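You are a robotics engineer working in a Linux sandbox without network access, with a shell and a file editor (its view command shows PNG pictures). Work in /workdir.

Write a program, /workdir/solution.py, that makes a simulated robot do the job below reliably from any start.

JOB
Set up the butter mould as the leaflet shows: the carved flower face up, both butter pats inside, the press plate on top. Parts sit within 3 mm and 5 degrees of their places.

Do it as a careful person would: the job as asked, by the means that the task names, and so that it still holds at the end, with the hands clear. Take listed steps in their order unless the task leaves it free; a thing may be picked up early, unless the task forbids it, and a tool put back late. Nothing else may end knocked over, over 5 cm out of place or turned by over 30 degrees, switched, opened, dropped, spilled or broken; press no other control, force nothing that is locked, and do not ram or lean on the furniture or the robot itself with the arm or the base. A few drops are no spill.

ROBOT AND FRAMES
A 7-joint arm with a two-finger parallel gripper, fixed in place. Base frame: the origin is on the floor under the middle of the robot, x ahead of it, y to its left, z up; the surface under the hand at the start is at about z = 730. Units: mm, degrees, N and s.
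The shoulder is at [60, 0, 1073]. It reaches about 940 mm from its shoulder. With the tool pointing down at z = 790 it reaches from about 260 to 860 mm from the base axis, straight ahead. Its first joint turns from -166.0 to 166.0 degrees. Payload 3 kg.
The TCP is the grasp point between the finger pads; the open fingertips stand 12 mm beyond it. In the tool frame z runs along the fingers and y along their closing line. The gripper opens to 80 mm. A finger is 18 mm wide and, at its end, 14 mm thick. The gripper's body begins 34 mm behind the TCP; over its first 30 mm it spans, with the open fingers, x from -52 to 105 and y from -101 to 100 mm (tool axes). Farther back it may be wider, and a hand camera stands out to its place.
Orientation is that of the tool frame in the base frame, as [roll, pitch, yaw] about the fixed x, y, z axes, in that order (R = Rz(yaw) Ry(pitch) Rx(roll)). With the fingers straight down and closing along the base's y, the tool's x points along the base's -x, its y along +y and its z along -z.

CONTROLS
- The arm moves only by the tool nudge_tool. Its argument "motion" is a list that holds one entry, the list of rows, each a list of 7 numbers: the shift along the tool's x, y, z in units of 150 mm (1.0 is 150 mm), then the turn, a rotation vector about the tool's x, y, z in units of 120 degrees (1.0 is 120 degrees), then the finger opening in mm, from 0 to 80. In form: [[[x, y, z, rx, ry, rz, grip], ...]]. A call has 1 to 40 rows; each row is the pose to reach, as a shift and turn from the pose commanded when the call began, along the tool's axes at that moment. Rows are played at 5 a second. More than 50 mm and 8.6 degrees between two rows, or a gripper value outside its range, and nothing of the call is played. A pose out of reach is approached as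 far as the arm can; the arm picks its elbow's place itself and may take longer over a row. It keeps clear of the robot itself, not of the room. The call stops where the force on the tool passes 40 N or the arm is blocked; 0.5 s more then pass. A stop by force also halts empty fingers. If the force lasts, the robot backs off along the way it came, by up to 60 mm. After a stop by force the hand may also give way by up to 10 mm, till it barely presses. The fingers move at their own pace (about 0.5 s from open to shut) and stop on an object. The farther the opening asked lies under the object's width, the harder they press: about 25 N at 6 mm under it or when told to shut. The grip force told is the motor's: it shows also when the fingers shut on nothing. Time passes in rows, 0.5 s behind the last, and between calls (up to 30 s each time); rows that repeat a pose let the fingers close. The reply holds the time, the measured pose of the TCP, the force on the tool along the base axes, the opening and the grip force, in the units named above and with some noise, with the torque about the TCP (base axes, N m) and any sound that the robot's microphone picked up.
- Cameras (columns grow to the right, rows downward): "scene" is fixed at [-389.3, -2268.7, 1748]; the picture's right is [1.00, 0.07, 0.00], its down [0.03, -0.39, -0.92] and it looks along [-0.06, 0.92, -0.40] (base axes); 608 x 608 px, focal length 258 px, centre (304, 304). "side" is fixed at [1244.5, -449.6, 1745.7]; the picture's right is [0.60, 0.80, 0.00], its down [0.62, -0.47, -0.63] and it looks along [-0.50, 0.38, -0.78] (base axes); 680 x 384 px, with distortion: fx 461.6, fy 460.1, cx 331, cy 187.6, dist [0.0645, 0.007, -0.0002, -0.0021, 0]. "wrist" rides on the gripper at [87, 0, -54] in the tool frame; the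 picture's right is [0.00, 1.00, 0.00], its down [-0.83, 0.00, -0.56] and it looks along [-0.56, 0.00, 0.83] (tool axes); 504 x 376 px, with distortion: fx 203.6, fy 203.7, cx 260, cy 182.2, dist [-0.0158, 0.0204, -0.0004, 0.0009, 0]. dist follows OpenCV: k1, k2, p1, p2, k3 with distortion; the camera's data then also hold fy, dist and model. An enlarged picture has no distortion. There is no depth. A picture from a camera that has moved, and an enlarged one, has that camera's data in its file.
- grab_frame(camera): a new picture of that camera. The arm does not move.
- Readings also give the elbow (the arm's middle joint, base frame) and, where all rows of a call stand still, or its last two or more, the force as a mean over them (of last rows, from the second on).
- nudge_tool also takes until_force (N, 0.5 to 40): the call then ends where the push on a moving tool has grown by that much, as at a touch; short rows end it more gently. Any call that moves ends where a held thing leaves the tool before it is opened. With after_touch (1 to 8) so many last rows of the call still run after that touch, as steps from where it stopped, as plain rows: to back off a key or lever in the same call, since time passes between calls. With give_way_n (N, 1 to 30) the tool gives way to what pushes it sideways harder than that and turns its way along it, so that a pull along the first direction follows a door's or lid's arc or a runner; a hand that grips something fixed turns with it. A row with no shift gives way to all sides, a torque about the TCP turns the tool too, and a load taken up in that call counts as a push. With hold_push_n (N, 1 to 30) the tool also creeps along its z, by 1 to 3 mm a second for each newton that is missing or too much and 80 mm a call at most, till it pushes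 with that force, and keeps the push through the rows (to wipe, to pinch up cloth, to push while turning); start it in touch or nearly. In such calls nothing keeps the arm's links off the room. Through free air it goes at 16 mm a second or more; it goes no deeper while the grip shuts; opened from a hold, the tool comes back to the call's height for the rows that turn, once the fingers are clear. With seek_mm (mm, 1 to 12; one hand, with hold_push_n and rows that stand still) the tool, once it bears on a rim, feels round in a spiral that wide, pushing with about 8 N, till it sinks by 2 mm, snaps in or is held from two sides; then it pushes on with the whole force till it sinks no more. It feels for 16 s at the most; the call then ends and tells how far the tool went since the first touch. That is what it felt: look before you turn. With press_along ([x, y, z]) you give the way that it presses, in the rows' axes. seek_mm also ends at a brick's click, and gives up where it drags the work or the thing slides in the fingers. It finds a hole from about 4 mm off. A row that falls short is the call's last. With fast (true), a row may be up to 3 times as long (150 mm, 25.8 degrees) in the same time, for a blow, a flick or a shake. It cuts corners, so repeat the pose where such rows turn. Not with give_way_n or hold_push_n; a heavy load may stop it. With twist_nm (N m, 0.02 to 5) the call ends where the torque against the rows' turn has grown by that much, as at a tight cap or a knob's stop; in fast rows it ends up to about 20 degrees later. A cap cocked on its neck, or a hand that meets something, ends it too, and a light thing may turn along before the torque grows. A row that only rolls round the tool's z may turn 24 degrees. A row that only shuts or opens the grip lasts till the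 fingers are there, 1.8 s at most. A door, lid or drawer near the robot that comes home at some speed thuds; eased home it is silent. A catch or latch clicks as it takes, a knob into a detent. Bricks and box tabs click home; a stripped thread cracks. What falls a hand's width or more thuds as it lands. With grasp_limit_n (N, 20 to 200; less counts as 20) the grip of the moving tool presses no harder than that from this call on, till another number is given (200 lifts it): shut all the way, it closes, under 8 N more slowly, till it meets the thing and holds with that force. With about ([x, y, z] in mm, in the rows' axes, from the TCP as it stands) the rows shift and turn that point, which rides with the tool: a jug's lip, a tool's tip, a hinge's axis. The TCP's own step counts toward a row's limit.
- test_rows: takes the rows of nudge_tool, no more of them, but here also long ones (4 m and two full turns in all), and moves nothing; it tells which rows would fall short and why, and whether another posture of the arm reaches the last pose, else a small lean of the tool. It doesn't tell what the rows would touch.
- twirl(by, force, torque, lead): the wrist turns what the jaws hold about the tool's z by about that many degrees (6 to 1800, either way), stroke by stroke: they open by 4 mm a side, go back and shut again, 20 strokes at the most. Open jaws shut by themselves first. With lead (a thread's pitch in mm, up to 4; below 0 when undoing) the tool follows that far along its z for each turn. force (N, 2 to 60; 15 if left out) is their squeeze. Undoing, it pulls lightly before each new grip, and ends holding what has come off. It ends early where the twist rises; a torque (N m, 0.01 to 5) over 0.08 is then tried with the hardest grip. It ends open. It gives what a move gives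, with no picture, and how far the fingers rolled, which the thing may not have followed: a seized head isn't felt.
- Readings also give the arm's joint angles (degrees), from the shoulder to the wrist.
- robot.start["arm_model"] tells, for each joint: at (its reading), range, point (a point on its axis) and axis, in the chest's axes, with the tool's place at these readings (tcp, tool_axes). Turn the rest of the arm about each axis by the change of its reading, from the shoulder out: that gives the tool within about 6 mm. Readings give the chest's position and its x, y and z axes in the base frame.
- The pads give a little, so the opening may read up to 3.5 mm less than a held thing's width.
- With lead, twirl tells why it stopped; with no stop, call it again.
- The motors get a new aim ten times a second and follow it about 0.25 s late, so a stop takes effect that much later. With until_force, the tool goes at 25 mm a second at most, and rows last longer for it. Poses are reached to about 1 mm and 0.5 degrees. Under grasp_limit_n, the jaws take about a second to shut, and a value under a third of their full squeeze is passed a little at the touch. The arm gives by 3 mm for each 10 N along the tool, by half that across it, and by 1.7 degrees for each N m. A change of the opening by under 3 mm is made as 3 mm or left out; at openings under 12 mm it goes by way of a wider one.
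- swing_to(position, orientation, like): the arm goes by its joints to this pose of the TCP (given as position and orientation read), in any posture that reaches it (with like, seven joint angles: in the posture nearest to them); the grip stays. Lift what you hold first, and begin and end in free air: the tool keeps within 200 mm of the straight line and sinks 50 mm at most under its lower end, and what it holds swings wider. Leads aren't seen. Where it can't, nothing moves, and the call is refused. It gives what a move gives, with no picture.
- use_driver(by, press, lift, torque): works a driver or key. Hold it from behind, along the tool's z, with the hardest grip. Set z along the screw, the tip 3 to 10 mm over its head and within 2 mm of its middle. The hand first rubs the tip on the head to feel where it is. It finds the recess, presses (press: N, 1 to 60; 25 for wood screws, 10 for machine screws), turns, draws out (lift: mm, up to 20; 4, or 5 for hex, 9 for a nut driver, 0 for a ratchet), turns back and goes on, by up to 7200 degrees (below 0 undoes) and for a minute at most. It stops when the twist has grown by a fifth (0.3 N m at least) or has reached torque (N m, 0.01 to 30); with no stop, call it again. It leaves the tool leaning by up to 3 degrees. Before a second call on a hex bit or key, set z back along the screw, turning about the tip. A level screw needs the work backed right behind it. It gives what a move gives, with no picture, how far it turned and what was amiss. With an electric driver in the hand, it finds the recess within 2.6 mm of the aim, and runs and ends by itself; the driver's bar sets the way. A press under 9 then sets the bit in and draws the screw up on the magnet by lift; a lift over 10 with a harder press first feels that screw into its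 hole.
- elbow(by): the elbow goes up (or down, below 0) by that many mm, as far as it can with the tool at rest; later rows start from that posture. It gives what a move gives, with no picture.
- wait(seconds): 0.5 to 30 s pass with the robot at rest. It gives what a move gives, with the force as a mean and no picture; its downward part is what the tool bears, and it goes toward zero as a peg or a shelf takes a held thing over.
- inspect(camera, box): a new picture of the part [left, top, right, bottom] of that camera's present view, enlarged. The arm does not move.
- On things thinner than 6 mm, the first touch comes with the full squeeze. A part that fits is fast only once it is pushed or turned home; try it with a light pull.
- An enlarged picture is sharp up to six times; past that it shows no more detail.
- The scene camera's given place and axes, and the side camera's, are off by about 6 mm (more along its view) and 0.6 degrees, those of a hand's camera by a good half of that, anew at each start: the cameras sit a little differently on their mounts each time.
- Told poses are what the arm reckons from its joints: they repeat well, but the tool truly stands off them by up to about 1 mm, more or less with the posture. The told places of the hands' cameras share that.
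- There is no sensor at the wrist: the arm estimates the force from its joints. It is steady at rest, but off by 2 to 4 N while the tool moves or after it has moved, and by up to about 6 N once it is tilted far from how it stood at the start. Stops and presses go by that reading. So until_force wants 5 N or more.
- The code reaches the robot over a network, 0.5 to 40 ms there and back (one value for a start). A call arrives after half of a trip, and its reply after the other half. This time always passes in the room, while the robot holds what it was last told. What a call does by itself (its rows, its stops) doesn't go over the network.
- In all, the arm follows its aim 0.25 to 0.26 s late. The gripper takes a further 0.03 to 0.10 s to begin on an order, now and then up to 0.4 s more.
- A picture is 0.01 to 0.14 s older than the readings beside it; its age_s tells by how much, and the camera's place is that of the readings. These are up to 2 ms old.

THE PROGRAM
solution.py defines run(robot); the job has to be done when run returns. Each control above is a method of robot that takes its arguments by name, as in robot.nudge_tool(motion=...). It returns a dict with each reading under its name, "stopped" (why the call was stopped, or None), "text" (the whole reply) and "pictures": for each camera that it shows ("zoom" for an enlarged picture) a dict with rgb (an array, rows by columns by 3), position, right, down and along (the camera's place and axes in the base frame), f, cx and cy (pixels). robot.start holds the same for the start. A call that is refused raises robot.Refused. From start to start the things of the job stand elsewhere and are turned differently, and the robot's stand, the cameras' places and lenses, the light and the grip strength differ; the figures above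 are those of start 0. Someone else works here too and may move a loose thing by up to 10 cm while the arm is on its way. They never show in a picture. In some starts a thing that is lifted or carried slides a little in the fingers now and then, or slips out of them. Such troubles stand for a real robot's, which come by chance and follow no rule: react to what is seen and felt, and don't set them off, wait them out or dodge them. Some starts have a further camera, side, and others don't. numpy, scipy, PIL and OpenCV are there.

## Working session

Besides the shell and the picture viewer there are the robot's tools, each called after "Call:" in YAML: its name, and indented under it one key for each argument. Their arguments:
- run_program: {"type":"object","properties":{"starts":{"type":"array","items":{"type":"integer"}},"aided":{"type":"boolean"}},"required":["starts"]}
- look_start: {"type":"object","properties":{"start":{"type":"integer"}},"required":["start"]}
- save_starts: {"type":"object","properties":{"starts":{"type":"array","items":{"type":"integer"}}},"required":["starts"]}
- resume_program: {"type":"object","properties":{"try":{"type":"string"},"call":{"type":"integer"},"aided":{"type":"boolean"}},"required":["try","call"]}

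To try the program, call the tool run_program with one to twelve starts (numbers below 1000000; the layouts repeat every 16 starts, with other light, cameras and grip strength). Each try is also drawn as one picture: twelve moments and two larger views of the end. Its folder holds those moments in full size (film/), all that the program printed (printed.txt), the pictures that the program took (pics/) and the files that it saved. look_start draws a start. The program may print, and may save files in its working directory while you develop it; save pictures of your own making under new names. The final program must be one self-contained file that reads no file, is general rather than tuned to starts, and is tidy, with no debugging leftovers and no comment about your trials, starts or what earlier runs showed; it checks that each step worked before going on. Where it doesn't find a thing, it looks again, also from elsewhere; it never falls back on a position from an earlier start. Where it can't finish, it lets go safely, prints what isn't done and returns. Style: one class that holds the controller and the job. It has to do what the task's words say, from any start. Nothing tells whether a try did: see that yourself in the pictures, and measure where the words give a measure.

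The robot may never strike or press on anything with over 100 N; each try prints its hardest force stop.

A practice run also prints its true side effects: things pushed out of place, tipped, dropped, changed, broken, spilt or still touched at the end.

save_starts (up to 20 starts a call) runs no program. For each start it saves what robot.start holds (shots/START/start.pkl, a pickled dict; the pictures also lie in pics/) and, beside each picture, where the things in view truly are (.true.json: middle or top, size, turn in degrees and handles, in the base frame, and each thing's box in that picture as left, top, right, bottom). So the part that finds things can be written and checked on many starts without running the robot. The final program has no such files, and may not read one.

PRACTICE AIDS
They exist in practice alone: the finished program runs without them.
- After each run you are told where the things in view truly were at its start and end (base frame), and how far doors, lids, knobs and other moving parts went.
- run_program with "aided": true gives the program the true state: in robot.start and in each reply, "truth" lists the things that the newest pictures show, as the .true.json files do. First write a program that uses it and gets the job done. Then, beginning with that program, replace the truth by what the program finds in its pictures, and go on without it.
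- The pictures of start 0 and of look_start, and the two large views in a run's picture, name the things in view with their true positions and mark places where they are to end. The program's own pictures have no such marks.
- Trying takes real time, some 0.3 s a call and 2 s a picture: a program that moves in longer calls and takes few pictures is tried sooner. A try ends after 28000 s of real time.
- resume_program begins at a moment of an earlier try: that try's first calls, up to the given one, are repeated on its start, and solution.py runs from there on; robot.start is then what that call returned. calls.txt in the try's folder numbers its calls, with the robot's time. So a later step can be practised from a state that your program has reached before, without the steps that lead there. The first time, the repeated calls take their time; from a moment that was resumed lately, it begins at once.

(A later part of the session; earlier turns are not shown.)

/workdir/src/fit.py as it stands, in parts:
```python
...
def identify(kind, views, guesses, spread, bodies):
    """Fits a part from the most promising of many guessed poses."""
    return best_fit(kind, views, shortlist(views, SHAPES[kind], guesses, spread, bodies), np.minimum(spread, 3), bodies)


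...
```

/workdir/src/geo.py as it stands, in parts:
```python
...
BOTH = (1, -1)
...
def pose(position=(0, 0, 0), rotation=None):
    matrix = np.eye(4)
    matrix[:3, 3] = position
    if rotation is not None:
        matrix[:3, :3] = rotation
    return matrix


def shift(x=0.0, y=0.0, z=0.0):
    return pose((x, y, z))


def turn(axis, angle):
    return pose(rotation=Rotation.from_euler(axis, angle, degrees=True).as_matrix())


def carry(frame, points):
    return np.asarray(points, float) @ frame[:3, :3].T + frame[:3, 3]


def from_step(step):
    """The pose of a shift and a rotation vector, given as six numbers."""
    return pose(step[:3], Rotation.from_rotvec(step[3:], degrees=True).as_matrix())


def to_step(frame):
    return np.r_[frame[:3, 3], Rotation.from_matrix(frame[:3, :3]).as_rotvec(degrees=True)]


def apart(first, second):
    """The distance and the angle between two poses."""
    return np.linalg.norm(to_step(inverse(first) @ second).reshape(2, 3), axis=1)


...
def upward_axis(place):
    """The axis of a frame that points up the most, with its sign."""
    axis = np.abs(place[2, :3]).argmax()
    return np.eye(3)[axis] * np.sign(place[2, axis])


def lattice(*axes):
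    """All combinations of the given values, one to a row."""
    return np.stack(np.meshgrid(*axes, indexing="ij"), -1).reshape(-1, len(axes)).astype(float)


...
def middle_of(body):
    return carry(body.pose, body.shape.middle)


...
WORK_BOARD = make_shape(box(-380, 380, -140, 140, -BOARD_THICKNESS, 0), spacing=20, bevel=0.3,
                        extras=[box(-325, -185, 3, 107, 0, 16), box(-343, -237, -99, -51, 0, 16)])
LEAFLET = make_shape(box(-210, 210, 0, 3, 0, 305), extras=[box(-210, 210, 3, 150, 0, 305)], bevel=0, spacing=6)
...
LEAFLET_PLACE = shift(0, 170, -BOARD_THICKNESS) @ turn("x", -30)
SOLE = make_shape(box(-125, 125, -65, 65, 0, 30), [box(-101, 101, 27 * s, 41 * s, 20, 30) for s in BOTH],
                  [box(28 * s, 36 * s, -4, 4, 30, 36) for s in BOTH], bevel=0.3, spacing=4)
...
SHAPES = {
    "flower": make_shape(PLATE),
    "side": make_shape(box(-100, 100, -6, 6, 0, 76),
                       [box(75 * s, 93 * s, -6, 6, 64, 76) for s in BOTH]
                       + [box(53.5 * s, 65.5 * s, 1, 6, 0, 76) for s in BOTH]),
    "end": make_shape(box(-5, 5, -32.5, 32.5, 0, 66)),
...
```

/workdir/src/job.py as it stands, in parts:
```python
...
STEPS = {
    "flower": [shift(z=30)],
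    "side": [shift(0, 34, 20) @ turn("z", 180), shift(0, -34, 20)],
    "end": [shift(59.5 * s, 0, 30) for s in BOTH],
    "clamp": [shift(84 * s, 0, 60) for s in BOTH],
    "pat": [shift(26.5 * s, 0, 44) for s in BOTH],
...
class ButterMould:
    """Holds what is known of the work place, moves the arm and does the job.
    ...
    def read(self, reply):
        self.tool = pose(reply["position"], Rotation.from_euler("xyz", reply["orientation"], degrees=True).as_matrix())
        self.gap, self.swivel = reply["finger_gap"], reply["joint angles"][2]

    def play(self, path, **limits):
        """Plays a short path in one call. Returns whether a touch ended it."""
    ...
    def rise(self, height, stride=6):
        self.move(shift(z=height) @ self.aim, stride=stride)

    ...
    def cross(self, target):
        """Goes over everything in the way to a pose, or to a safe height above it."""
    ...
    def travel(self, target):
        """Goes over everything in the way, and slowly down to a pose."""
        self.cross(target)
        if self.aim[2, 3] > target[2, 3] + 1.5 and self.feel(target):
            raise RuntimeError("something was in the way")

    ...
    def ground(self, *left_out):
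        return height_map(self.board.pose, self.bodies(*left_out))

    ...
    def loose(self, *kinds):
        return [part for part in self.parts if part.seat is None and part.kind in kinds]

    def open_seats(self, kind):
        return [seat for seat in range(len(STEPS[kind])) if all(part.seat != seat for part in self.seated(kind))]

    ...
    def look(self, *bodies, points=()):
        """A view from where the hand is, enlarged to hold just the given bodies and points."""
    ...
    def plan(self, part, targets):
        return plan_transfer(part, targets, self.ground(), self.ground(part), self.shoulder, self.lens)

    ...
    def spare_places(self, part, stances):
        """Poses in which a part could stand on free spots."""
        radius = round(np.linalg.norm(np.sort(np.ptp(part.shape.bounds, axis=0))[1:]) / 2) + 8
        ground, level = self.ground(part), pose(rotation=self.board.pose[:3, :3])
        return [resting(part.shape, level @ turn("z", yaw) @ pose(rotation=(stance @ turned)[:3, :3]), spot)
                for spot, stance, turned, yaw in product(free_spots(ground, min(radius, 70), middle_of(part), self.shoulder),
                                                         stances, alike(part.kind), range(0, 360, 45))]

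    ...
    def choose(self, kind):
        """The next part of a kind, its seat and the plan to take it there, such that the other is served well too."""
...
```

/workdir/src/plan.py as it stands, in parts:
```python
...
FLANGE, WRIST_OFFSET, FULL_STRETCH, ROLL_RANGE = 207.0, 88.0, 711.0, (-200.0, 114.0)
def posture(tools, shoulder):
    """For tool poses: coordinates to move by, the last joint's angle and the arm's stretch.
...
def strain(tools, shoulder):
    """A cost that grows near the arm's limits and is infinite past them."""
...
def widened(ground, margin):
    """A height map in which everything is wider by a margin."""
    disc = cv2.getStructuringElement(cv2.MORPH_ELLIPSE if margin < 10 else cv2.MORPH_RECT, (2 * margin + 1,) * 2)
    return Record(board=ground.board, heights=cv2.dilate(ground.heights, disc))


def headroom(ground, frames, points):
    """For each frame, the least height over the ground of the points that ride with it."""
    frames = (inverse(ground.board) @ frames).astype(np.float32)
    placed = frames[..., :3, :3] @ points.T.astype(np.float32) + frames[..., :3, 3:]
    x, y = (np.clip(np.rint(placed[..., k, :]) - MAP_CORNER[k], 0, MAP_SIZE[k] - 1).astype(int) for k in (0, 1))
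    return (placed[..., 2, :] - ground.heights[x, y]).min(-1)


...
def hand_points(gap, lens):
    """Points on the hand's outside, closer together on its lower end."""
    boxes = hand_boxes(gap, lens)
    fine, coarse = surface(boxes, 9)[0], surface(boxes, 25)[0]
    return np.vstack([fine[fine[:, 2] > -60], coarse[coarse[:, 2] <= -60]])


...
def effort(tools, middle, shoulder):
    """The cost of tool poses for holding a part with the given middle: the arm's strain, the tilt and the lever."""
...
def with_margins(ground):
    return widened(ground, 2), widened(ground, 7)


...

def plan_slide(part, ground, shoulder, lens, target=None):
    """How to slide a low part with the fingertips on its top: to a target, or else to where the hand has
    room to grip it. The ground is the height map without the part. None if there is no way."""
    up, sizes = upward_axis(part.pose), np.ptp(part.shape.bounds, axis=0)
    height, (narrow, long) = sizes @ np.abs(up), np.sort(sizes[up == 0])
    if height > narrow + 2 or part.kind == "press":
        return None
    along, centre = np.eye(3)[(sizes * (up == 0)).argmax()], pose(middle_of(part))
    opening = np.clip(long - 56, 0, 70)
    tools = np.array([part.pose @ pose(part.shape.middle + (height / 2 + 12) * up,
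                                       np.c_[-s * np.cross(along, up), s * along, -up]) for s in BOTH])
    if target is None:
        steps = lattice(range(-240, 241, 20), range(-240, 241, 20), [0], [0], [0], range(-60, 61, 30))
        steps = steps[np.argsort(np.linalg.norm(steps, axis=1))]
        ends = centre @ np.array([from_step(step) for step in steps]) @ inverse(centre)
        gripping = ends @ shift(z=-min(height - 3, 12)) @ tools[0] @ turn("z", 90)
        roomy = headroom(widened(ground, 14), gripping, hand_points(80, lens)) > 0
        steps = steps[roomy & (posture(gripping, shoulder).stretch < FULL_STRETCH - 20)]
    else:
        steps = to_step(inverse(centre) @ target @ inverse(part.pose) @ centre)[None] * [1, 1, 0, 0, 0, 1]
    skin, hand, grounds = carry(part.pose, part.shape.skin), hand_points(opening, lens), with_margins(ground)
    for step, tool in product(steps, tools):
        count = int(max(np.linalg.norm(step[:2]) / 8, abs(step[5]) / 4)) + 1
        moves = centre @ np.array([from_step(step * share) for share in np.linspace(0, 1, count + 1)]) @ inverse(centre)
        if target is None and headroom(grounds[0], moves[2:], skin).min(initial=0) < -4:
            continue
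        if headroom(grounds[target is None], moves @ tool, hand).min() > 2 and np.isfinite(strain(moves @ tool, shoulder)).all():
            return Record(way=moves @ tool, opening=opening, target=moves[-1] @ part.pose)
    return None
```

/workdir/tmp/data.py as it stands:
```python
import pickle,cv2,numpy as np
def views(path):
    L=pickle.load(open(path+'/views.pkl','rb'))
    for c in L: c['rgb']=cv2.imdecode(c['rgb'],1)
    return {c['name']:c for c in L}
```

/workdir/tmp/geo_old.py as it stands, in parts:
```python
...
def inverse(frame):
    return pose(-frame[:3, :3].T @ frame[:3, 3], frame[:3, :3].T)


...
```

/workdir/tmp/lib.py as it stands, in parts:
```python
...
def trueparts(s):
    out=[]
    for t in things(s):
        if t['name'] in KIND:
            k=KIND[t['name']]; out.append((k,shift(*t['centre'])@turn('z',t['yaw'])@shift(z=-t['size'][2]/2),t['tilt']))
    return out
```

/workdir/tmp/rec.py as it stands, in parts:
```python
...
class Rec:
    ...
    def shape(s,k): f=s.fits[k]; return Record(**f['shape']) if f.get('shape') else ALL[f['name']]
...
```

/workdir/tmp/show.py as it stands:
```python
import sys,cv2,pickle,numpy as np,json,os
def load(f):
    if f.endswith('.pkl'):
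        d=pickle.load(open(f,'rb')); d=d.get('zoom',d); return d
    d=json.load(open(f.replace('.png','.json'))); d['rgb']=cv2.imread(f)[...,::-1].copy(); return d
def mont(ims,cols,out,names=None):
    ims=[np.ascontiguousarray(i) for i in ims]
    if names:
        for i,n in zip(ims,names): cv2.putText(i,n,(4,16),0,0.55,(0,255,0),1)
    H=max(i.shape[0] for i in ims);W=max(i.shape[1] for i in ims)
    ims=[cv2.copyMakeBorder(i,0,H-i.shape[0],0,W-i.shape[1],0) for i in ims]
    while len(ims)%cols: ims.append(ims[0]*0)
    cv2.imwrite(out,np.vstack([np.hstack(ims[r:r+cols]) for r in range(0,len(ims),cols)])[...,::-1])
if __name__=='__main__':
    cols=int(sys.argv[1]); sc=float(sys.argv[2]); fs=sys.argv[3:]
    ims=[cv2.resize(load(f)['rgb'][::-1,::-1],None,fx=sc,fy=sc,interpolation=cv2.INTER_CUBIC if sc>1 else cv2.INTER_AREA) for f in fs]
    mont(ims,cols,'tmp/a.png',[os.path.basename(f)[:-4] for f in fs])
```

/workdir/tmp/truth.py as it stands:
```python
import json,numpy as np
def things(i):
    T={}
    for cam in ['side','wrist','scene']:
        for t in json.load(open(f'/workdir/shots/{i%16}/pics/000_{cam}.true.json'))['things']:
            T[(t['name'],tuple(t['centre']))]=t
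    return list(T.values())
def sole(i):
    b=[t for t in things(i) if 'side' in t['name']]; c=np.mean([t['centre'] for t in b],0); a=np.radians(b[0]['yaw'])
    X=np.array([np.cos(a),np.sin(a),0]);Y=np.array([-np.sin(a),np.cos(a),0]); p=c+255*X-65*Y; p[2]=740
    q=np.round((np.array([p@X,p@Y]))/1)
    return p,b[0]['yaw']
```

```bash
cd /workdir && sed -n '421,$p' src/job.py; cat src/dev.py; cat build.sh; cat tmp/lib.py tmp/rec.py tmp/t9.py
```

```text
        views = []
        self.rise(80, stride=15)
        for back in (0, 90):
            self.cross(pose(-back * unit((self.aim[:3, 3] - self.shoulder) * [1, 1, 0])) @ self.aim)
            self.held.pose = self.tool @ self.grip
            views.append(self.look())
        if not self.see_mould(views, far=True):
            raise RuntimeError("the mould is no longer where it was")

    # ------------------------------------------------------------ taking and putting down

    def plan(self, part, targets):
        return plan_transfer(part, targets, self.ground(), self.ground(part), self.shoulder, self.lens)

    def look_closely(self, part, tool):
        """Measures a part from above a pose of the tool."""
        self.opening = 80.0
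        self.travel(shift(z=corners_of(part)[:, 2].max() + 55 - tool[2, 3]) @ tool)
        views = [self.look(part)]
        if not self.confirm(part, views, (4, 4, 2, 3, 3, 3)):
            self.lose(part, "is no longer where it was")
        if part.kind in ("pat", "end") and not part.racked:
            found = best_fit(part.kind, views, [part.pose], (1.5, 1.5, 1, 1, 1, 1), self.bodies(part))
            part.pose = found.pose if found else part.pose
        self.level(part, views)

    def pick(self, part, plan, targets):
        """Looks at a part from close by, takes it and lifts it clear. Returns the plan as carried out."""
        name = NAMES[part.kind]
        for _ in range(3):
            self.look_closely(part, plan.tool)
            earlier, plan = plan, self.plan(part, targets)
            if not plan:
                raise RuntimeError(f"there is no way to take the {name}")
            if (apart(earlier.tool, plan.tool) < (25, 20)).all():
                break
        away = unit(UP - (UP @ plan.tool[:3, 1]) * plan.tool[:3, 1])
        above = pose((corners_of(part)[:, 2].max() + 30 - plan.tool[2, 3]) * away) @ plan.tool
        self.travel(shift(z=max(self.aim[2, 3] - above[2, 3], 0)) @ above) if apart(earlier.tool, plan.tool)[1] > 20 else None
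        self.set_opening(plan.opening)
        if self.feel(above, plan.tool):
            raise RuntimeError(f"the hand met something on its way to the {name}")
        self.set_opening(max(plan.width - 8, 0))
        if not -4 < self.gap - plan.width < 3:
            self.set_opening(plan.opening)
            raise RuntimeError(f"the fingers missed the {name}")
        self.held, self.grip, self.width, part.racked = part, inverse(plan.grip), plan.width, False
        self.move(pose(18 * away) @ self.aim, stride=4)
        return plan

    def let_go(self, opening):
        """Opens the fingers and draws them up and away from the part."""
        part, self.held = self.held, None
        part.pose = self.tool @ self.grip
        self.set_opening(opening)
        self.rise(corners_of(part)[:, 2].max() + 20 - self.aim[2, 3])
        self.opening = 80.0
        self.rise(45, stride=15)

    def spare_places(self, part, stances):
        """Poses in which a part could stand on free spots."""
        radius = round(np.linalg.norm(np.sort(np.ptp(part.shape.bounds, axis=0))[1:]) / 2) + 8
        ground, level = self.ground(part), pose(rotation=self.board.pose[:3, :3])
        return [resting(part.shape, level @ turn("z", yaw) @ pose(rotation=(stance @ turned)[:3, :3]), spot)
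                for spot, stance, turned, yaw in product(free_spots(ground, min(radius, 70), middle_of(part), self.shoulder),
                                                         stances, alike(part.kind), range(0, 360, 45))]

    def set_down(self, target, release):
        """Stands the held part on a free spot and checks that it stays there."""
        part = self.held
        self.travel(shift(z=25) @ target @ inverse(self.grip))
        part.pose = self.tool @ self.grip
        self.see_grip(self.look(part))
        self.feel(*(shift(z=height) @ target @ inverse(self.grip) for height in (15, -5)))
        self.let_go(release)
        if not self.confirm(part, [self.look(part)], (4, 4, 3, 3, 3, 4)):
            self.lose(part, "did not stay where it was put")

    def carry_aside(self, part, stances):
        """Takes a part to a free spot in one of some stances. Returns whether there was a way."""
        targets = self.spare_places(part, stances)
        plan = self.plan(part, targets)
        if plan:
            plan = self.pick(part, plan, targets)
            self.set_down(plan.target, plan.release)
        return plan is not None

    def slide(self, part, target=None):
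        """Slides a low part with the fingertips, to a target or into the open. Returns whether there was a way."""
        for looked in (False, True):
            plan = plan_slide(part, self.ground(part), self.shoulder, self.lens, target)
            if not plan:
                return False
            if not looked:
                self.look_closely(part, plan.way[0])
        self.set_opening(plan.opening)
        if not self.feel(*(shift(z=height) @ plan.way[0] for height in (25, -6))) or apart(self.tool, plan.way[0])[0] > 5:
            raise RuntimeError(f"the fingertips did not find the top of the {NAMES[part.kind]}")
        lack = shift(z=self.aim[2, 3] - plan.way[0][2, 3])
        self.play([self.aim] * 5, hold_push_n=8)
        for at in range(1, len(plan.way), 20):
            lack = shift(z=self.aim[2, 3] - plan.way[at][2, 3])
            self.play(list(lack @ plan.way[at:at + 20]), hold_push_n=8)
        self.rise(20)
        self.opening = 80.0
        self.rise(50, stride=15)
        start, way = pose(middle_of(part)), to_step(inverse(pose(middle_of(part))) @ plan.target @ inverse(part.pose) @ pose(middle_of(part)))
        guesses = [start @ from_step(share * way) @ inverse(start) @ part.pose for share in np.linspace(0, 1, 13)]
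        found = identify(part.kind, [self.look()], guesses, (8, 8, 1, 1, 1, 6), self.bodies(part))
        if not found:
            self.lose(part, "was not seen after sliding it")
        part.pose = found.pose
        return True

    def make_way(self, part):
        """Brings a part that can't go straight to its seat one step nearer to that."""
        standing = [np.eye(4)]
        on_end = [turn(HALF_WAY[part.kind], angle) for angle in (90, -90)] if part.kind in HALF_WAY else []
        if self.carry_aside(part, standing) or not upright(part) and self.carry_aside(part, on_end) or self.slide(part):
            return
        others = sorted((other for other in self.loose(*STEPS) if other is not part and not other.racked),
                        key=lambda other: np.linalg.norm(middle_of(other) - middle_of(part)))
        for other in others:
            if np.linalg.norm(middle_of(other) - middle_of(part)) < 170 and (self.carry_aside(other, standing) or self.slide(other)):
                return
        raise RuntimeError(f"there is no way to take the {NAMES[part.kind]}")

    def free_hand(self):
        """Puts down what is held, or opens the fingers a little, and lifts the hand."""
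        part = self.held
        if not part:
            self.set_opening(min(self.gap + 8, 80))
            self.rise(max(TABLE_HEIGHT + 170 - self.aim[2, 3], 5), stride=10)
            return
        part.pose = self.tool @ self.grip
        stance = pose(rotation=Rotation.align_vectors([UP], [upward_axis(part.pose)])[0].as_matrix())
        plan = best_placing(part.shape, inverse(self.grip)[None], 0, self.width, self.spare_places(part, [stance]),
                            with_margins(self.ground(part)), self.shoulder, self.lens)
        if np.isfinite(plan.cost):
            self.set_down(plan.target, plan.release)
        else:
            self.feel(shift(z=TABLE_HEIGHT - self.aim[2, 3]) @ self.aim)
            self.let_go(min(self.width + 8, 80))

    # ------------------------------------------------------------ building

    def seat_targets(self, kind, seat):
        lift = shift(z=PAT_FALL if kind == "pat" else 0)
        return [lift @ self.sole.pose @ STEPS[kind][seat] @ turned for turned in alike(kind)]

    def choose(self, kind):
        """The next part of a kind, its seat and the plan to take it there, such that the other is served well too."""
        loose, seats = self.loose(kind), self.open_seats(kind)
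        if not loose:
            raise RuntimeError(f"a {NAMES[kind]} was not found")
        plans = {(index, seat): self.plan(part, self.seat_targets(kind, seat)) if upright(part) else None
                 for (index, part), seat in product(enumerate(loose), seats)}
        costs = {pair: plan.cost if plan else 100 for pair, plan in plans.items()}
        pairs = min((list(enumerate(order)) for order in permutations(seats, len(loose))),
                    key=lambda pairs: sum(costs[pair] for pair in pairs))
        index, seat = min(pairs, key=costs.get)
        return loose[index], seat, plans[index, seat]

    def insert(self, plan, seat):
        """Works the held part into its seat and lowers it; backs out and tries anew where it catches."""
        part, kind = self.held, self.held.kind
        turned = min(alike(kind), key=lambda turned: apart(self.sole.pose @ STEPS[kind][seat] @ turned, plan.target)[1])
        place = None
        for attempt in range(6):
            way = [at @ turned for at in way_in(kind, attempt)]
            above = shift(z=max(32 - ENTRIES[kind][1][0][1], 12)) @ way[0]
            if place is None:
                self.cross(self.sole.pose @ STEPS[kind][seat] @ above @ inverse(self.grip))
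                place = self.see_work(seat)
            if place is None:
                self.seek_mould()
                continue
            for at in (above, way[0]):
                if place is not None and not self.feel(place @ at @ inverse(self.grip)):
                    place = self.see_work(seat)
            if place is not None and not self.feel(*(place @ at @ inverse(self.grip) for at in way), force=2 * TOUCH):
                place = self.see_work(seat)
                if place is not None and (apart(place @ way[-1], part.pose) < 2.8).all() and self.lower(place @ turned, plan.release):
                    return
            self.rise(max((self.sole.pose @ STEPS[kind][seat] @ above)[2, 3] - (self.aim @ self.grip)[2, 3], 3), stride=4)
        raise RuntimeError(f"the {NAMES[kind]} would not go in")

    def lower(self, place, release):
        """Lowers the held part to a place, a pat as far as the fingers can follow. Returns whether it got there."""
        if self.held.kind == "pat":
            tool = place @ inverse(self.grip)
            ground = widened(self.ground(self.held), 1)
            goal = shift(z=1.5 - headroom(ground, tool, hand_points(release, self.lens))) @ tool
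            self.feel(goal)
        else:
            goal = shift(z=place[2, 3] - (self.aim @ self.grip)[2, 3]) @ self.aim
            self.feel(shift(z=-3) @ goal)
        return self.tool[2, 3] - goal[2, 3] < 2.5

    def check_placed(self, part, seat):
        """Looks from two sides whether a part sits in its seat."""
        part.pose = self.seat_pose(part, seat)
        views = [self.look(self.sole, part)]
        self.face(middle_of(part), posture(self.aim, self.shoulder).roll * 0.5 - 40, 230, 20)
        views.append(self.look(self.sole, part))
        self.see_mould(views)
        self.check_part(part, views)
        if part.seat is None:
            raise RuntimeError(f"the {NAMES[part.kind]} does not sit in its place")

    def advance(self, kind):
        """Puts one more part of a kind in its place, or makes way for that."""
        for part, seat in product(self.loose(kind), self.open_seats(kind)):
            place = self.seat_pose(part, seat)
            sunk = kind == "pat" and abs(middle_of(part)[2] - carry(place, part.shape.middle)[2]) < 2.5
            if sunk and upright(part) and self.misfit(part, seat)[0] < 29 and self.slide(part, place):
                return self.check_placed(part, seat)
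        part, seat, plan = self.choose(kind)
        if not plan:
            return self.make_way(part)
        plan = self.pick(part, plan, self.seat_targets(kind, seat))
        self.insert(plan, seat)
        self.let_go(plan.release)
        return self.check_placed(part, seat)

    def undone(self):
        return [kind for kind in STEPS if self.open_seats(kind)]

    def build(self, near):
        """Takes stock, does the steps that are left and looks the result over."""
        if not self.sole:
            self.find_leaflet(self.find_mould() + self.survey())
        else:
            self.check_mould()
            self.survey(near)
        for _ in range(30):
            if not self.undone():
                return self.check_mould()
            self.advance(self.undone()[0])
        raise RuntimeError("the work makes no headway")

    def work(self):
        """Does the job, going on after setbacks, and leaves the hand empty and clear."""
        near = self.tool[:3, 3]
        for _ in range(PATIENCE):
            try:
                if self.held or self.aim[2, 3] < TABLE_HEIGHT + 165:
                    self.free_hand()
                self.build(near)
                if not self.undone():
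                    break
            except (RuntimeError, self.robot.Refused) as setback:
                print(f"Setback: {setback}.")
                near = self.tool[:3, 3]
        self.withdraw()
        if self.undone():
            print("Not done:", ", ".join(NAMES[kind] for kind in self.undone()))
        else:
            print("The butter mould is set up.")

    def withdraw(self):
        for _ in range(3):
            try:
                self.free_hand()
                if not self.held:
                    return
            except (RuntimeError, self.robot.Refused) as setback:
                print(f"Setback: {setback}.")


def run(robot):
    ButterMould(robot).work()


# ================================================================ development logging
import pickle, time, traceback
np.set_printoptions(precision=2, suppress=True, linewidth=220)
_log = open("log.txt", "w")
_rec = dict(views=[], fits=[])
def LOG(*a):
    print(*a, file=_log, flush=True)
_names = {id(v): k for k, v in SHAPES.items()}
_names.update({id(SOLE): "sole", id(LEAFLET): "leaflet", id(LEAFLET_ZONE): "zone", id(WORK_BOARD): "board"})
_fit = fit
_job = None
def rel(T):
    return to_step(inverse(_job.sole.pose) @ T) if _job.sole else to_step(T)
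def fit(views, shape, expected, spread, bodies, frame=None):
    r = _fit(views, shape, expected, spread, bodies, frame)
    ids = [v.id for v in views]
    name = _names.get(id(shape), "mould")
    _rec["fits"].append(dict(views=ids, name=name, pose=r.pose.copy(), expected=expected.copy(), support=r.support, spread=spread,
                             shape=dict(vars(shape)) if name == "mould" and len(_rec["fits"]) < 3000 else None,
                             frame=frame, bodies=[(_names.get(id(b.shape)), b.pose.copy()) for b in bodies]))
    LOG(f"      fit#{len(_rec['fits'])-1}", name, "v", ids if len(ids) < 5 else f"{ids[0]}..{ids[-1]}", *([] if name == "mould" else [rel(r.pose)]), "d", to_step(inverse(expected) @ r.pose), f"s={r.support:.2f} e={r.error:.2f} n={r.points}")
    return r
def _wrap(name, show):
    f = getattr(ButterMould, name)
    def g(self, *a, **k):
        if name not in ("plan", "misfit", "see_work"):
            LOG(f"> {name}", *[x if isinstance(x, (str, int, float)) else getattr(x, "kind", "") for x in a], f"t={self.time:.0f} call={_calls[0]} cpu={time.process_time() - _t0:.0f}")
        try:
            r = f(self, *a, **k)
        except Exception as e:
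            LOG(f"! {name}: {e!r}")
            raise
        t = show and show(self, a, r)
        if t: LOG(f"< {name}", t)
        return r
    setattr(ButterMould, name, g)
def _plan(p):
    return "none" if not p else f"cost={p.cost:.2f} grip={to_step(p.grip @ pose(rotation=DOWN))} w={p.width} open={p.opening} rel={p.release} target={rel(p.target)}"
for _n, _s in dict(find_mould=lambda s, a, r: f"{to_step(s.sole.pose)} E={to_step(s.mount_error)} tint={s.sole_tint} board={rel(s.board.pose)}",
                   survey=lambda s, a, r: "".join(f"\n   {p.kind} {rel(p.pose)} seat={p.seat} racked={p.racked}" for p in s.parts),
                   discover=lambda s, a, r: f"{r}" + (f" {rel(s.parts[-1].pose)} s={s.parts[-1].support:.2f} c={s.parts[-1].colour:.2f}" if r else ""),
                   plan=lambda s, a, r: _plan(r), pick=lambda s, a, r: f"gap={s.gap} at {to_step(a[0].pose)}", insert=lambda s, a, r: f"held at {rel(s.tool @ s.grip)}",
                   see_work=lambda s, a, r: f"seat {None if r is None else rel(r)} grip {to_step(inverse(s.grip) @ pose(rotation=DOWN))}",
                   lower=lambda s, a, r: f"{r} {rel(s.tool @ s.grip)}", misfit=lambda s, a, r: f"{a[0].kind} {r}" if r[0] < 15 else "",
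                   let_go=None, advance=None, build=None, make_way=None, carry_aside=lambda s, a, r: f"{r}", slide=lambda s, a, r: f"{r} {rel(a[0].pose)}",
                   set_down=None, free_hand=None, check_mould=None, seek_mould=None, check_placed=None).items():
    _wrap(_n, _s)
_read = ButterMould.read
def read(self, reply):
    _read(self, reply); self.time = reply["time"]; self.reply = reply
ButterMould.read = read
_play = ButterMould.play
def play(self, path, **limits):
    try:
        return _play(self, path, **limits)
    finally:
        r = self.reply; p = posture(self.tool, self.shoulder)
        LOG("    play", len(path), *[k[0] for k in limits], rel(self.tool)[:3], "err", to_step(inverse(path[-1]) @ self.tool)[:3], f"gap={self.gap} g={r['grasp_force']} F={r['contact_force']} str={p.stretch:.0f} J={[round(j) for j in r['joint angles']]}", (r["stopped"] or "")[:60],
            *[l[:100] for l in r["text"].split("\n") if any(w in l for w in ("sound", "heard", "thud", "reach", "microphone"))])
ButterMould.play = play
_view_of = ButterMould.view_of
def view_of(self, picture):
    v = _view_of(self, picture); v.id = len(_rec["views"])
    d = dict(picture); d["rgb"] = cv2.imencode(".png", d["rgb"])[1]
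    _rec["views"].append(dict(d, tool=self.tool, gap=self.gap))
    return v
ButterMould.view_of = view_of
_calls = [0]
def _counted(robot):
    def count(f):
        def g(**k):
            _calls[0] += 1
            return f(**k)
        return g
    return Record(start=robot.start, Refused=robot.Refused, **{n: count(getattr(robot, n)) for n in ("nudge_tool", "inspect", "elbow", "wait")})
_build = ButterMould.build
def build(self, near):
    _rec.setdefault("states", {})[_calls[0]] = pickle.dumps({k: v for k, v in vars(self).items() if k not in ("robot", "reply")})
    return _build(self, near)
ButterMould.build = build
_t0 = time.process_time()
def run(robot):
    global _job, PATIENCE
    PATIENCE = 5
    _job = ButterMould(_counted(robot))
    try:
        _job.work()
    except Exception as e:
        LOG(traceback.format_exc()); print("CRASHED", repr(e))
    _rec.update(E=_job.mount_error, tint=_job.sole_tint, sole=_job.sole and _job.sole.pose, mount=_job.mount, board=_job.board and _job.board.pose)
    pickle.dump(_rec, open("rec.pkl", "wb"))
    print("views", len(_rec["views"]), f"cpu {time.process_time() - _t0:.0f}")
#!/bin/bash
cd /workdir; cat src/geo.py src/fit.py src/plan.py src/job.py > solution.py
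[ "$1" = final ] || cat src/dev.py >> solution.py
python3 -c "import ast;ast.parse(open('solution.py').read())"
import sys,time,pickle; sys.path[:0]=['/workdir/tmp']
for _f in ('geo','fit','plan'):
    try: exec(compile(open(f'/workdir/src/{_f}.py').read(),f'/workdir/src/{_f}.py','exec'))
    except FileNotFoundError: pass
from data import views as loadviews
from show import mont
from truth import things, sole as truesole
np.set_printoptions(precision=2,suppress=True,linewidth=200)
def mk(c,E=np.eye(4),ref=0):
    told=camera_pose(c); rgb=c['rgb'].astype(np.float32)
    b=hand_boxes(c['gap'],np.zeros(3))[:-1]+[[-1.5],[1.5]]
    l=np.log(cv2.GaussianBlur(rgb,(0,0),1.2)+4)
    return Record(told=told,camera=told@E,f=c['f'],centre=np.array([c['cx'],c['cy']])-.5,rgb=c['rgb'],name=c.get('name'),
       hand=Record(pose=c['tool'],shape=Record(boxes=b,bounds=np.array([b[:,0].min(0),b[:,1].max(0)]))),
       image=cv2.GaussianBlur(rgb,(0,0),0.9),tints=np.dstack([l[...,0]-l[...,1],l[...,2]-l[...,1],l[...,1]])-ref)
def draw(v,items,bodies=(),im=None,col=(0,255,0)):
    im=v.rgb.copy() if im is None else im
    for b in items:
        l=outline(v,b.shape,b.pose,b.pose,[o for o in bodies if o is not b])
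        for a in l.pixels: cv2.circle(im,tuple(int(x*8) for x in a),6,col,-1,cv2.LINE_AA,3)
    return im
KIND={'carved flower plate':'flower','grooved side board':'side','dark end board':'end','red clamp':'clamp','butter pat':'pat','knobbed press plate':'press','butter mould sole':'sole'}
def trueparts(s):
    out=[]
    for t in things(s):
        if t['name'] in KIND:
            k=KIND[t['name']]; out.append((k,shift(*t['centre'])@turn('z',t['yaw'])@shift(z=-t['size'][2]/2),t['tilt']))
    return out
exec(open('/workdir/tmp/lib.py').read())
ALL=dict(SHAPES,sole=SOLE,leaflet=LEAFLET,zone=LEAFLET_ZONE,board=WORK_BOARD)
class Rec:
        s.d=pickle.load(open(f'/workdir/runs/{path}/rec.pkl','rb')); s.fits=s.d['fits']; s.cache={}
    def view(s,i):
        if i not in s.cache:
            c=dict(s.d['views'][i]); c['rgb']=cv2.imdecode(c['rgb'],1); s.cache[i]=mk(c,s.d['E'],s.d['tint']); s.cache[i].id=i
        return s.cache[i]
    def shape(s,k): f=s.fits[k]; return Record(**f['shape']) if f.get('shape') else ALL[f['name']]
    def bodies(s,k): return [Record(shape=ALL[n],pose=p,name=n) for n,p in s.fits[k]['bodies']]
    def showfit(s,k,which='pose',others=False):
        f=s.fits[k]; out=[]
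        for i in f['views'][-3:]:
            v=s.view(i); im=draw(v,[Record(shape=s.shape(k),pose=f[which])],s.bodies(k))
            if others: im=draw(v,[b for b in s.bodies(k) if b.name not in('zone','board','leaflet')],s.bodies(k)+[Record(shape=s.shape(k),pose=f[which])],im,(255,0,255))
            out.append(im)
        return out
if __name__=='__main__':
    r=Rec(sys.argv[1]); ims=[]
    for a in sys.argv[3:]:
        if a[0]=='v': ims.append(r.view(int(a[1:])).rgb)
        elif a[0]=='e': ims+=r.showfit(int(a[1:]),'expected')
        elif a[0]=='o': ims+=r.showfit(int(a[1:]),'pose',True)
        else: ims+=r.showfit(int(a))
    mont([i[::-1,::-1] for i in ims],int(sys.argv[2]),'/workdir/tmp/a.png')
from lib import *
exec(open('src/job.py').read())
sh=np.array([60,0,1073.]); lens=np.array([87,0,-54.])
for s in range(16):
    p,a=truesole(s); M=pose(p)@turn('z',a); B=M@shift(y=10)
    parts=[Record(kind=k,shape=SHAPES[k],pose=T,racked=k in('side','end'),seat=None) for k,T,_ in trueparts(s) if k!='sole']
    J=ButterMould.__new__(ButterMould); J.board=Record(shape=WORK_BOARD,pose=B); J.sole=Record(shape=SOLE,pose=M); J.parts=parts; J.shoulder=sh; J.mount=pose(lens)
    print('start',s,len(parts))
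    for k in STEPS:
        while J.open_seats(k):
            t=time.time()
            try: p,seat=J.choose(k)
            except RuntimeError as e: print('   ',e); break
            lean=apart(p.part.pose@p.grip,p.tool)[1]
            if p.cost>4.2 or lean>0.1 or s==0: print('   ',k,seat,'cost %.1f'%p.cost,'grip',p.grip[:3,3],'pitch %.0f'%np.degrees(np.arccos(-p.grip[2,2])),'lean %.0f'%lean,p.opening,p.release,[(int(q.roll),int(q.stretch)) for q in (posture(p.tool,sh),posture(p.target@p.grip,sh))],'%.1fs'%(time.time()-t))
            p.part.pose=M@STEPS[k][seat]; p.part.seat=seat; p.part.racked=False
```

```bash
cd /workdir && cat > tmp/t9.py <<'E'
from lib import *
exec(open('src/job.py').read())
sh=np.array([60,0,1073.]); lens=(87.,0.,-54.)
def mkjob(s):
    p,a=truesole(s); M=pose(p)@turn('z',a); B=M@shift(y=10)
    parts=[Record(kind=k,shape=SHAPES[k],pose=T,racked=k in('side','end'),seat=None) for k,T,_ in trueparts(s) if k!='sole']
    J=ButterMould.__new__(ButterMould); J.board=Record(shape=WORK_BOARD,pose=B); J.sole=Record(shape=SOLE,pose=M); J.parts=parts; J.shoulder=sh; J.lens=lens
    J.leaflet=Record(shape=LEAFLET,pose=B@LEAFLET_PLACE); J.held=None
    return J
if __name__=='__main__':
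  for s in range(16):
    J=mkjob(s); M=J.sole.pose
    print('start',s,len(J.parts))
    for k in STEPS:
        while J.open_seats(k):
            t=time.time()
            try: part,seat,p=J.choose(k)
            except RuntimeError as e: print('   ',e); break
            if not p:
                t1=time.time(); tg=J.spare_places(part,[np.eye(4)]); q=J.plan(part,tg); t2=time.time()
                sl=plan_slide(part,J.ground(part),sh,lens)
                print('   ',k,seat,'NO PLAN at',to_step(inverse(M)@part.pose),'aside',q and q.cost,'slide',sl and to_step(inverse(M)@sl.target),'%.1f %.1f %.1fs'%(t1-t,t2-t1,time.time()-t2))
                if q: part.pose=q.target; part.racked=False; continue
                if sl: part.pose=sl.target; continue
                break
            lean=apart(part.pose@p.grip,p.tool)[1]
            if p.cost>4.2 or lean>0.1 or s==0: print('   ',k,seat,'cost %.1f'%p.cost,'grip',p.grip[:3,3],'pitch %.0f'%np.degrees(np.arccos(-p.grip[2,2])),'lean %.0f'%lean,p.opening,p.release,[(int(q.roll),int(q.stretch)) for q in (posture(p.tool,sh),posture(p.target@p.grip,sh))],'%.1fs'%(time.time()-t))
            part.pose=M@STEPS[k][seat]; part.seat=seat; part.racked=False
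E
time python3 tmp/t9.py
```

```text
start 0 10
    flower 0 cost 3.4 grip [ 7.   0.  15.5] pitch 8 lean 0 78.0 66 [(0, 697), (-89, 607)] 0.7s
    side 0 cost 1.3 grip [ 0.  0. 67.] pitch 0 lean 0 36.0 24 [(-67, 698), (93, 638)] 2.7s
    side 1 cost 7.4 grip [77.  0. 59.] pitch 30 lean 0 36.0 24 [(-81, 710), (-102, 587)] 0.7s
    end 0 cost 0.2 grip [ 0.  0. 54.] pitch 0 lean 0 34.0 22 [(29, 636), (-1, 603)] 2.0s
    end 1 cost 0.2 grip [ 0.  0. 54.] pitch 0 lean 0 34.0 22 [(25, 610), (8, 610)] 0.5s
    clamp 1 cost 1.7 grip [ 0.   0.  50.5] pitch 0 lean 0 40.0 28 [(12, 616), (10, 613)] 2.7s
    clamp 0 cost 1.8 grip [ 0.   0.  50.5] pitch 0 lean 0 40.0 28 [(47, 484), (-3, 603)] 0.6s
    pat 0 cost 2.1 grip [ 0.   0.  40.5] pitch 0 lean 0 73.0 61 [(-5, 569), (1, 602)] 3.0s
    pat 1 cost 2.8 grip [ 0.  14.  40.5] pitch 0 lean 0 73.0 61 [(38, 633), (5, 619)] 0.7s
    press 0 cost 1.2 grip [ 0.  0. 40.] pitch 15 lean 0 54.0 42 [(24, 695), (-60, 576)] 0.5s
start 1 10
    side 1 cost 5.6 grip [35.   0.  65.5] pitch 30 lean 0 36.0 24 [(-71, 710), (-90, 539)] 0.7s
start 2 10
start 3 10
    flower 0 cost 4.4 grip [-42.   0.  14.] pitch 0 lean 0 78.0 66 [(83, 674), (-86, 576)] 0.7s
start 4 10
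    flower 0 NO PLAN at [202. 100.   0.   0.   0. 177.] aside None slide None 0.4 0.6 0.5s
    side 0 cost 4.7 grip [14.   0.  65.5] pitch 23 lean 0 26.0 24 [(-67, 705), (107, 674)] 2.5s
    side 1 cost 13.2 grip [91.  0. 59.] pitch 30 lean 5 48.0 24 [(-76, 710), (-94, 574)] 0.5s
start 5 10
    flower 0 NO PLAN at [ 212.  118.    0.   -0.   -0. -177.] aside None slide [212. 118.   0.   0.   0. 153.] 0.7 1.4 0.3s
start 6 10
start 7 10
start 8 10
    flower 0 cost 4.4 grip [-42.   0.  14.] pitch 0 lean 0 78.0 66 [(-93, 669), (-75, 597)] 0.6s
    side 1 cost 5.5 grip [35.  0. 64.] pitch 30 lean 0 36.0 24 [(-71, 710), (-90, 539)] 0.5s
start 9 10
start 10 10
    flower 0 NO PLAN at [108. 137.   0.   0.   0. 178.] aside None slide [168.  97.   0.   0.   0. 178.] 0.8 1.8 0.4s
start 11 10
    flower 0 NO PLAN at [149.11 137.48   0.     0.     0.   -10.  ] aside None slide None 0.4 0.6 0.5s
start 12 10
start 13 10
start 14 10
    flower 0 NO PLAN at [  36.68  126.16    0.     -0.     -0.   -177.  ] aside None slide None 0.4 0.6 0.5s
    side 1 cost 8.0 grip [91.  0. 54.] pitch 30 lean 0 36.0 24 [(-72, 710), (-91, 541)] 0.6s
start 15 10
    flower 0 NO PLAN at [ 178.  132.    0.   -0.   -0. -163.] aside None slide [ 178.  112.    0.   -0.   -0. -133.] 0.8 1.5 0.4s
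real	3m31.359s
user	5m43.611s
sys	0m1.219s
```

```bash
cd /workdir && cat > tmp/t16.py <<'E'
from t9 import *
for s in (4,11,14,5,10,15):
    J=mkjob(s); M=J.sole.pose
    print('start',s,'sole',to_step(M))
    for p in J.parts:
        if not p.racked: print('   ',p.kind,to_step(inverse(M)@p.pose)[[0,1,2,5]], 'base',p.pose[:3,3], 'r %.0f'%np.hypot(p.pose[0,3]-60,p.pose[1,3]))
    part=J.loose('flower')[0]
    up, sizes = upward_axis(part.pose), np.ptp(part.shape.bounds, axis=0)
    height, (narrow, long) = sizes @ np.abs(up), np.sort(sizes[up == 0])
    along, centre = np.eye(3)[(sizes * (up == 0)).argmax()], pose(middle_of(part))
    opening = np.clip(long - 56, 0, 70)
    tools = np.array([part.pose @ pose(part.shape.middle + (height / 2 + 12) * up,
                                       np.c_[-s * np.cross(along, up), s * along, -up]) for s in BOTH])
    g=with_margins(J.ground(part))
    print('   head',headroom(g[0],tools,hand_points(opening,lens)),headroom(g[1],tools,hand_points(opening,lens)),posture(tools,sh).stretch,posture(tools,sh).roll)
E
python3 tmp/t16.py; ls shots/4 shots/4/pics
```

```text
start 4 sole [750. 140. 740.   0.   0. -90.]
    flower [202. 100.   0. 177.] base [850. -62. 740.] r 792
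    clamp [ 204. -173.   -5. -141.] base [577. -64. 735.] r 521
    pat [270. -64.   0. 173.] base [ 686. -130.  740.] r 639
    clamp [389. -69.  -5. -77.] base [ 681. -249.  735.] r 669
    pat [220.   5.   0.   0.] base [755. -80. 740.] r 700
    press [360. 112.   0.   8.] base [ 862. -220.  740.] r 832
   head [14. 14.] [14. 14.] [711.49 711.49] [  -1.49 -181.49]
start 11 sole [466.35 523.23 740.     0.     0.   -45.  ]
    flower [149.11 137.48   0.   -10.  ] base [669. 515. 740.] r 798
    clamp [ 282.05 -119.91   -5.   -170.  ] base [581. 239. 735.] r 573
    pat [ 202.85 -102.94    0.   -112.  ] base [537. 307. 740.] r 567
    clamp [ 386.7   -52.03   -5.   -143.  ] base [703. 213. 735.] r 677
    pat [192.25 -17.38   0.   166.  ] base [590. 375. 740.] r 649
    press [386.7   58.28  -1.   -25.  ] base [781. 291. 739.] r 778
   head [-33.78  14.  ] [-42.44  14.  ] [716.57 716.57] [-174.78    5.22]
start 14 sole [395.85 593.73 740.     0.     0.   -45.  ]
    flower [  36.68  126.16    0.   -177.  ] base [511. 657. 740.] r 797
    clamp [300.43 -49.9    0.     0.  ] base [573. 346. 740.] r 619
    pat [ 221.24 -122.03    0.   -171.  ] base [466. 351. 740.] r 537
    clamp [349.93 -49.9    0.     0.  ] base [608. 311. 740.] r 630
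    pat [189.42   7.37   0.   -25.  ] base [535. 465. 740.] r 665
    press [ 375.39  145.26    0.   -114.  ] base [764. 431. 740.] r 825
   head [ 14.   -14.73] [ 14.   -23.39] [715.92 715.92] [   7.53 -172.47]
start 5 sole [650. -10. 740.   0.   0. -90.]
    flower [ 212.  118.    0. -177.] base [ 768. -222.  740.] r 742
    clamp [253. -83.   0. -60.] base [ 567. -263.  740.] r 571
    pat [ 196. -180.  -10.  -71.] base [ 470. -206.  730.] r 459
    clamp [288.  -2.   0.  58.] base [ 648. -298.  740.] r 659
    pat [178.  -4.   0.  86.] base [ 646. -188.  740.] r 615
    press [354. 137.   0. 105.] base [ 787. -364.  740.] r 813
   head [14.    0.86] [14.  -7.8] [661.59 661.59] [ -20.41 -200.41]
start 10 sole [650.  90. 740.   0.   0. -90.]
    flower [108. 137.   0. 178.] base [787. -18. 740.] r 727
    clamp [ 274.  -53.    0. -176.] base [ 597. -184.  740.] r 568
    pat [ 148. -126.    0.  172.] base [524. -58. 740.] r 468
    clamp [390. -37.  -5. -81.] base [ 613. -300.  735.] r 629
    pat [251.  72.   0.  89.] base [ 722. -161.  740.] r 681
    press [ 372.   82.    0. -101.] base [ 732. -282.  740.] r 729
   head [ 14.   -32.05] [ 14.   -40.71] [647. 647.] [   0.58 -179.42]
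start 15 sole [650. 140. 740.   0.   0. -90.]
    flower [ 178.  132.    0. -163.] base [782. -38. 740.] r 723
    clamp [ 304. -157.  -10. -109.] base [ 493. -164.  730.] r 463
    pat [ 199. -108.    0.  171.] base [542. -59. 740.] r 486
    clamp [373. -26.   0.  -9.] base [ 624. -233.  740.] r 610
    pat [220.   5.   0.   0.] base [655. -80. 740.] r 600
    press [364. 100.   0. 145.] base [ 750. -224.  740.] r 725
   head [ 14.   -21.66] [ 14.   -30.32] [642.83 642.83] [ -20.01 -200.01]
shots/4:
pics
start.pkl

shots/4/pics:
000_scene.json
000_scene.png
000_scene.true.json
000_side.json
000_side.png
000_side.true.json
000_wrist.json
000_wrist.png
000_wrist.true.json
```

```bash
cd /workdir && python3 - <<'E'
s=open('src/plan.py').read()
a=s.index('def plan_slide')
s=s[:a]+'''def plan_slide(part, ground, shoulder, lens, target=None):
    """How to slide a low part with the fingertips on its top; None if there is no way.

    It goes to a target, or else to where the hand has room to grip it. The ground is the height map without it.
    """
    up, sizes = upward_axis(part.pose), np.ptp(part.shape.bounds, axis=0)
    height, (narrow, long) = sizes @ np.abs(up), np.sort(sizes[up == 0])
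    if height > narrow + 2 or part.kind == "press":
        return None
    along, centre = np.eye(3)[(sizes * (up == 0)).argmax()], pose(middle_of(part))
    top = part.pose @ pose(part.shape.middle + height / 2 * up, np.c_[np.cross(up, along), along, -up])
    tools = np.array([top @ turn("z", yaw) @ turn("y", pitch) @ shift(9 * np.sign(pitch), 0, -12)
                      for pitch, yaw in product((0, 15, -15), (0, 180))])
    tools = tools[np.argsort(effort(tools, middle_of(part), shoulder))]
    if target is None:
        steps = lattice(range(-240, 241, 20), range(-240, 241, 20), [0], [0], [0], range(-60, 61, 30))
        steps = steps[np.argsort(np.linalg.norm(steps * [1, 1, 0, 0, 0, 3], axis=1))]
        ends = centre @ np.array([from_step(step) for step in steps]) @ inverse(centre)
        gripping = ends @ top @ turn("z", 90) @ shift(z=min(height - 15, 0))
        roomy = headroom(widened(ground, 14), gripping, hand_points(80, lens)) > 0
        steps = steps[roomy & (posture(gripping, shoulder).stretch < FULL_STRETCH - 20)]
    else:
        steps = to_step(inverse(centre) @ target @ inverse(part.pose) @ centre)[None] * [1, 1, 0, 0, 0, 1]
    opening = np.clip(long - 56, 0, 70)
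    skin, hand, grounds = carry(part.pose, part.shape.skin), hand_points(opening, lens), with_margins(ground)
    for step in steps:
        shares = np.linspace(0, 1, int(max(np.linalg.norm(step[:2]) / 8, abs(step[5]) / 4)) + 2)
        moves = centre @ np.array([from_step(step * share) for share in shares]) @ inverse(centre)
        if target is None and headroom(grounds[0], moves[2:], skin).min(initial=0) < -4:
            continue
        for way in moves @ tools[:, None]:
            if np.isfinite(strain(way, shoulder)).all() and headroom(grounds[target is None], way, hand).min() > 2:
                return Record(way=way, opening=opening, moves=moves)
    return None
'''
open('src/plan.py','w').write(s)
s=open('src/job.py').read()
a=s.index('        lack = shift(z=self.aim[2, 3] - plan.way[0][2, 3])')
b=s.index('        found = identify(part.kind, [self.look()], guesses, (8, 8, 1, 1, 1, 6)')
s=s[:a]+'''        for stretch in ([plan.way[0]] * 5, *np.array_split(plan.way, len(plan.way) // 20 + 1)):
            self.play(shift(z=self.aim[2, 3] - plan.way[0][2, 3]) @ stretch, hold_push_n=8,
                      press_along=(-self.aim[2, :3]).tolist())
        self.rise(20)
        self.opening = 80.0
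        self.rise(50, stride=15)
        guesses = plan.moves @ part.pose
'''+s[b:]
open('src/job.py','w').write(s)
E
sed -i 's/sl.target/(sl.moves[-1]@part.pose)/g; s/for s in range(16):/for s in map(int,sys.argv[1:]):/' tmp/t9.py
export OMP_NUM_THREADS=1 OPENBLAS_NUM_THREADS=1; time python3 tmp/t9.py 4 5 10 11 14 15
```

```text
start 4 10
    flower 0 NO PLAN at [202. 100.   0.   0.   0. 177.] aside None slide None 0.4 0.6 0.4s
    side 0 cost 4.7 grip [14.   0.  65.5] pitch 23 lean 0 26.0 24 [(-67, 705), (107, 674)] 2.5s
    side 1 cost 13.2 grip [91.  0. 59.] pitch 30 lean 5 48.0 24 [(-76, 710), (-94, 574)] 0.5s
start 5 10
    flower 0 NO PLAN at [ 212.  118.    0.   -0.   -0. -177.] aside None slide [212. 118.   0.   0.   0. 153.] 0.6 1.2 0.3s
start 10 10
    flower 0 NO PLAN at [108. 137.   0.   0.   0. 178.] aside None slide [168.  97.   0.   0.   0. 178.] 0.6 1.3 0.3s
start 11 10
    flower 0 NO PLAN at [149.11 137.48   0.     0.     0.   -10.  ] aside None slide [163.25  95.05   0.     0.     0.   -10.  ] 0.4 0.5 0.3s
start 14 10
    flower 0 NO PLAN at [  36.68  126.16    0.     -0.     -0.   -177.  ] aside None slide [ 248.81   83.74    0.     -0.     -0.   -177.  ] 0.3 0.5 0.3s
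    side 1 cost 8.0 grip [91.  0. 54.] pitch 30 lean 0 36.0 24 [(-72, 710), (-91, 541)] 0.4s
start 15 10
    flower 0 NO PLAN at [ 178.  132.    0.   -0.   -0. -163.] aside None slide [ 178.  112.    0.   -0.   -0. -133.] 0.6 1.2 0.3s
real	1m12.038s
user	1m11.244s
sys	0m0.597s
```

```bash
cd /workdir && python3 - <<'E'
s=open('src/plan.py').read()
s=s.replace('''range(-60, 61, 30))
        steps = steps[np.argsort''','''range(-90, 91, 30))
        steps = steps[np.argsort''')
s=s.replace('''        gripping = ends @ top @ turn("z", 90) @ shift(z=min(height - 15, 0))
        roomy = headroom(widened(ground, 14), gripping, hand_points(80, lens)) > 0
        steps = steps[roomy & (posture(gripping, shoulder).stretch < FULL_STRETCH - 20)]
''','''        grips = np.array([ends @ top @ turn("z", 90) @ shift(share * long, 0, min(height - 15, 0))
                          for share in (-0.15, 0.15)]).reshape(-1, 4, 4)
        roomy = headroom(widened(ground, 12), grips, hand_points(80, lens)) > 0
        steps = steps[(roomy & (posture(grips, shoulder).stretch < FULL_STRETCH - 15)).reshape(2, -1).any(0)]
''')
open('src/plan.py','w').write(s)
E
export OMP_NUM_THREADS=1 OPENBLAS_NUM_THREADS=1; time python3 tmp/t9.py 4 5 10 11 14 15
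```

```text
start 4 10
    flower 0 NO PLAN at [202. 100.   0.   0.   0. 177.] aside None slide [182.  80.   0.   0.   0. 177.] 0.4 0.5 0.6s
    side 0 cost 4.7 grip [14.   0.  65.5] pitch 23 lean 0 26.0 24 [(-67, 705), (107, 674)] 2.1s
    side 1 cost 13.2 grip [91.  0. 59.] pitch 30 lean 5 48.0 24 [(-76, 710), (-94, 574)] 0.4s
start 5 10
    flower 0 NO PLAN at [ 212.  118.    0.   -0.   -0. -177.] aside None slide [212. 118.   0.   0.   0. 153.] 0.6 1.2 0.6s
start 10 10
    flower 0 NO PLAN at [108. 137.   0.   0.   0. 178.] aside None slide [148.  97.   0.   0.   0. 178.] 0.8 1.8 0.8s
start 11 10
    flower 0 NO PLAN at [149.11 137.48   0.     0.     0.   -10.  ] aside None slide [163.25  95.05   0.     0.     0.   -10.  ] 0.4 0.5 0.7s
start 14 10
    flower 0 NO PLAN at [  36.68  126.16    0.     -0.     -0.   -177.  ] aside None slide [ 234.67   97.88    0.     -0.     -0.   -177.  ] 0.4 0.5 0.7s
    side 1 cost 8.0 grip [91.  0. 54.] pitch 30 lean 0 36.0 24 [(-72, 710), (-91, 541)] 0.5s
start 15 10
    flower 0 NO PLAN at [ 178.  132.    0.   -0.   -0. -163.] aside None slide [ 238.   92.    0.   -0.   -0. -163.] 0.8 1.5 0.7s
real	1m19.540s
user	1m16.204s
sys	0m3.001s
```

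```bash
cd /workdir && python3 - <<'E'
s=open('src/job.py').read()
s=s.replace('''        self.travel(shift(z=max(self.aim[2, 3] - above[2, 3], 0)) @ above) if apart(earlier.tool, plan.tool)[1] > 20 else None
''','''        if apart(earlier.tool, plan.tool)[1] > 20:
            self.cross(above)
''')
open('src/job.py','w').write(s)
E
./build.sh
```

```text
(no output)
```

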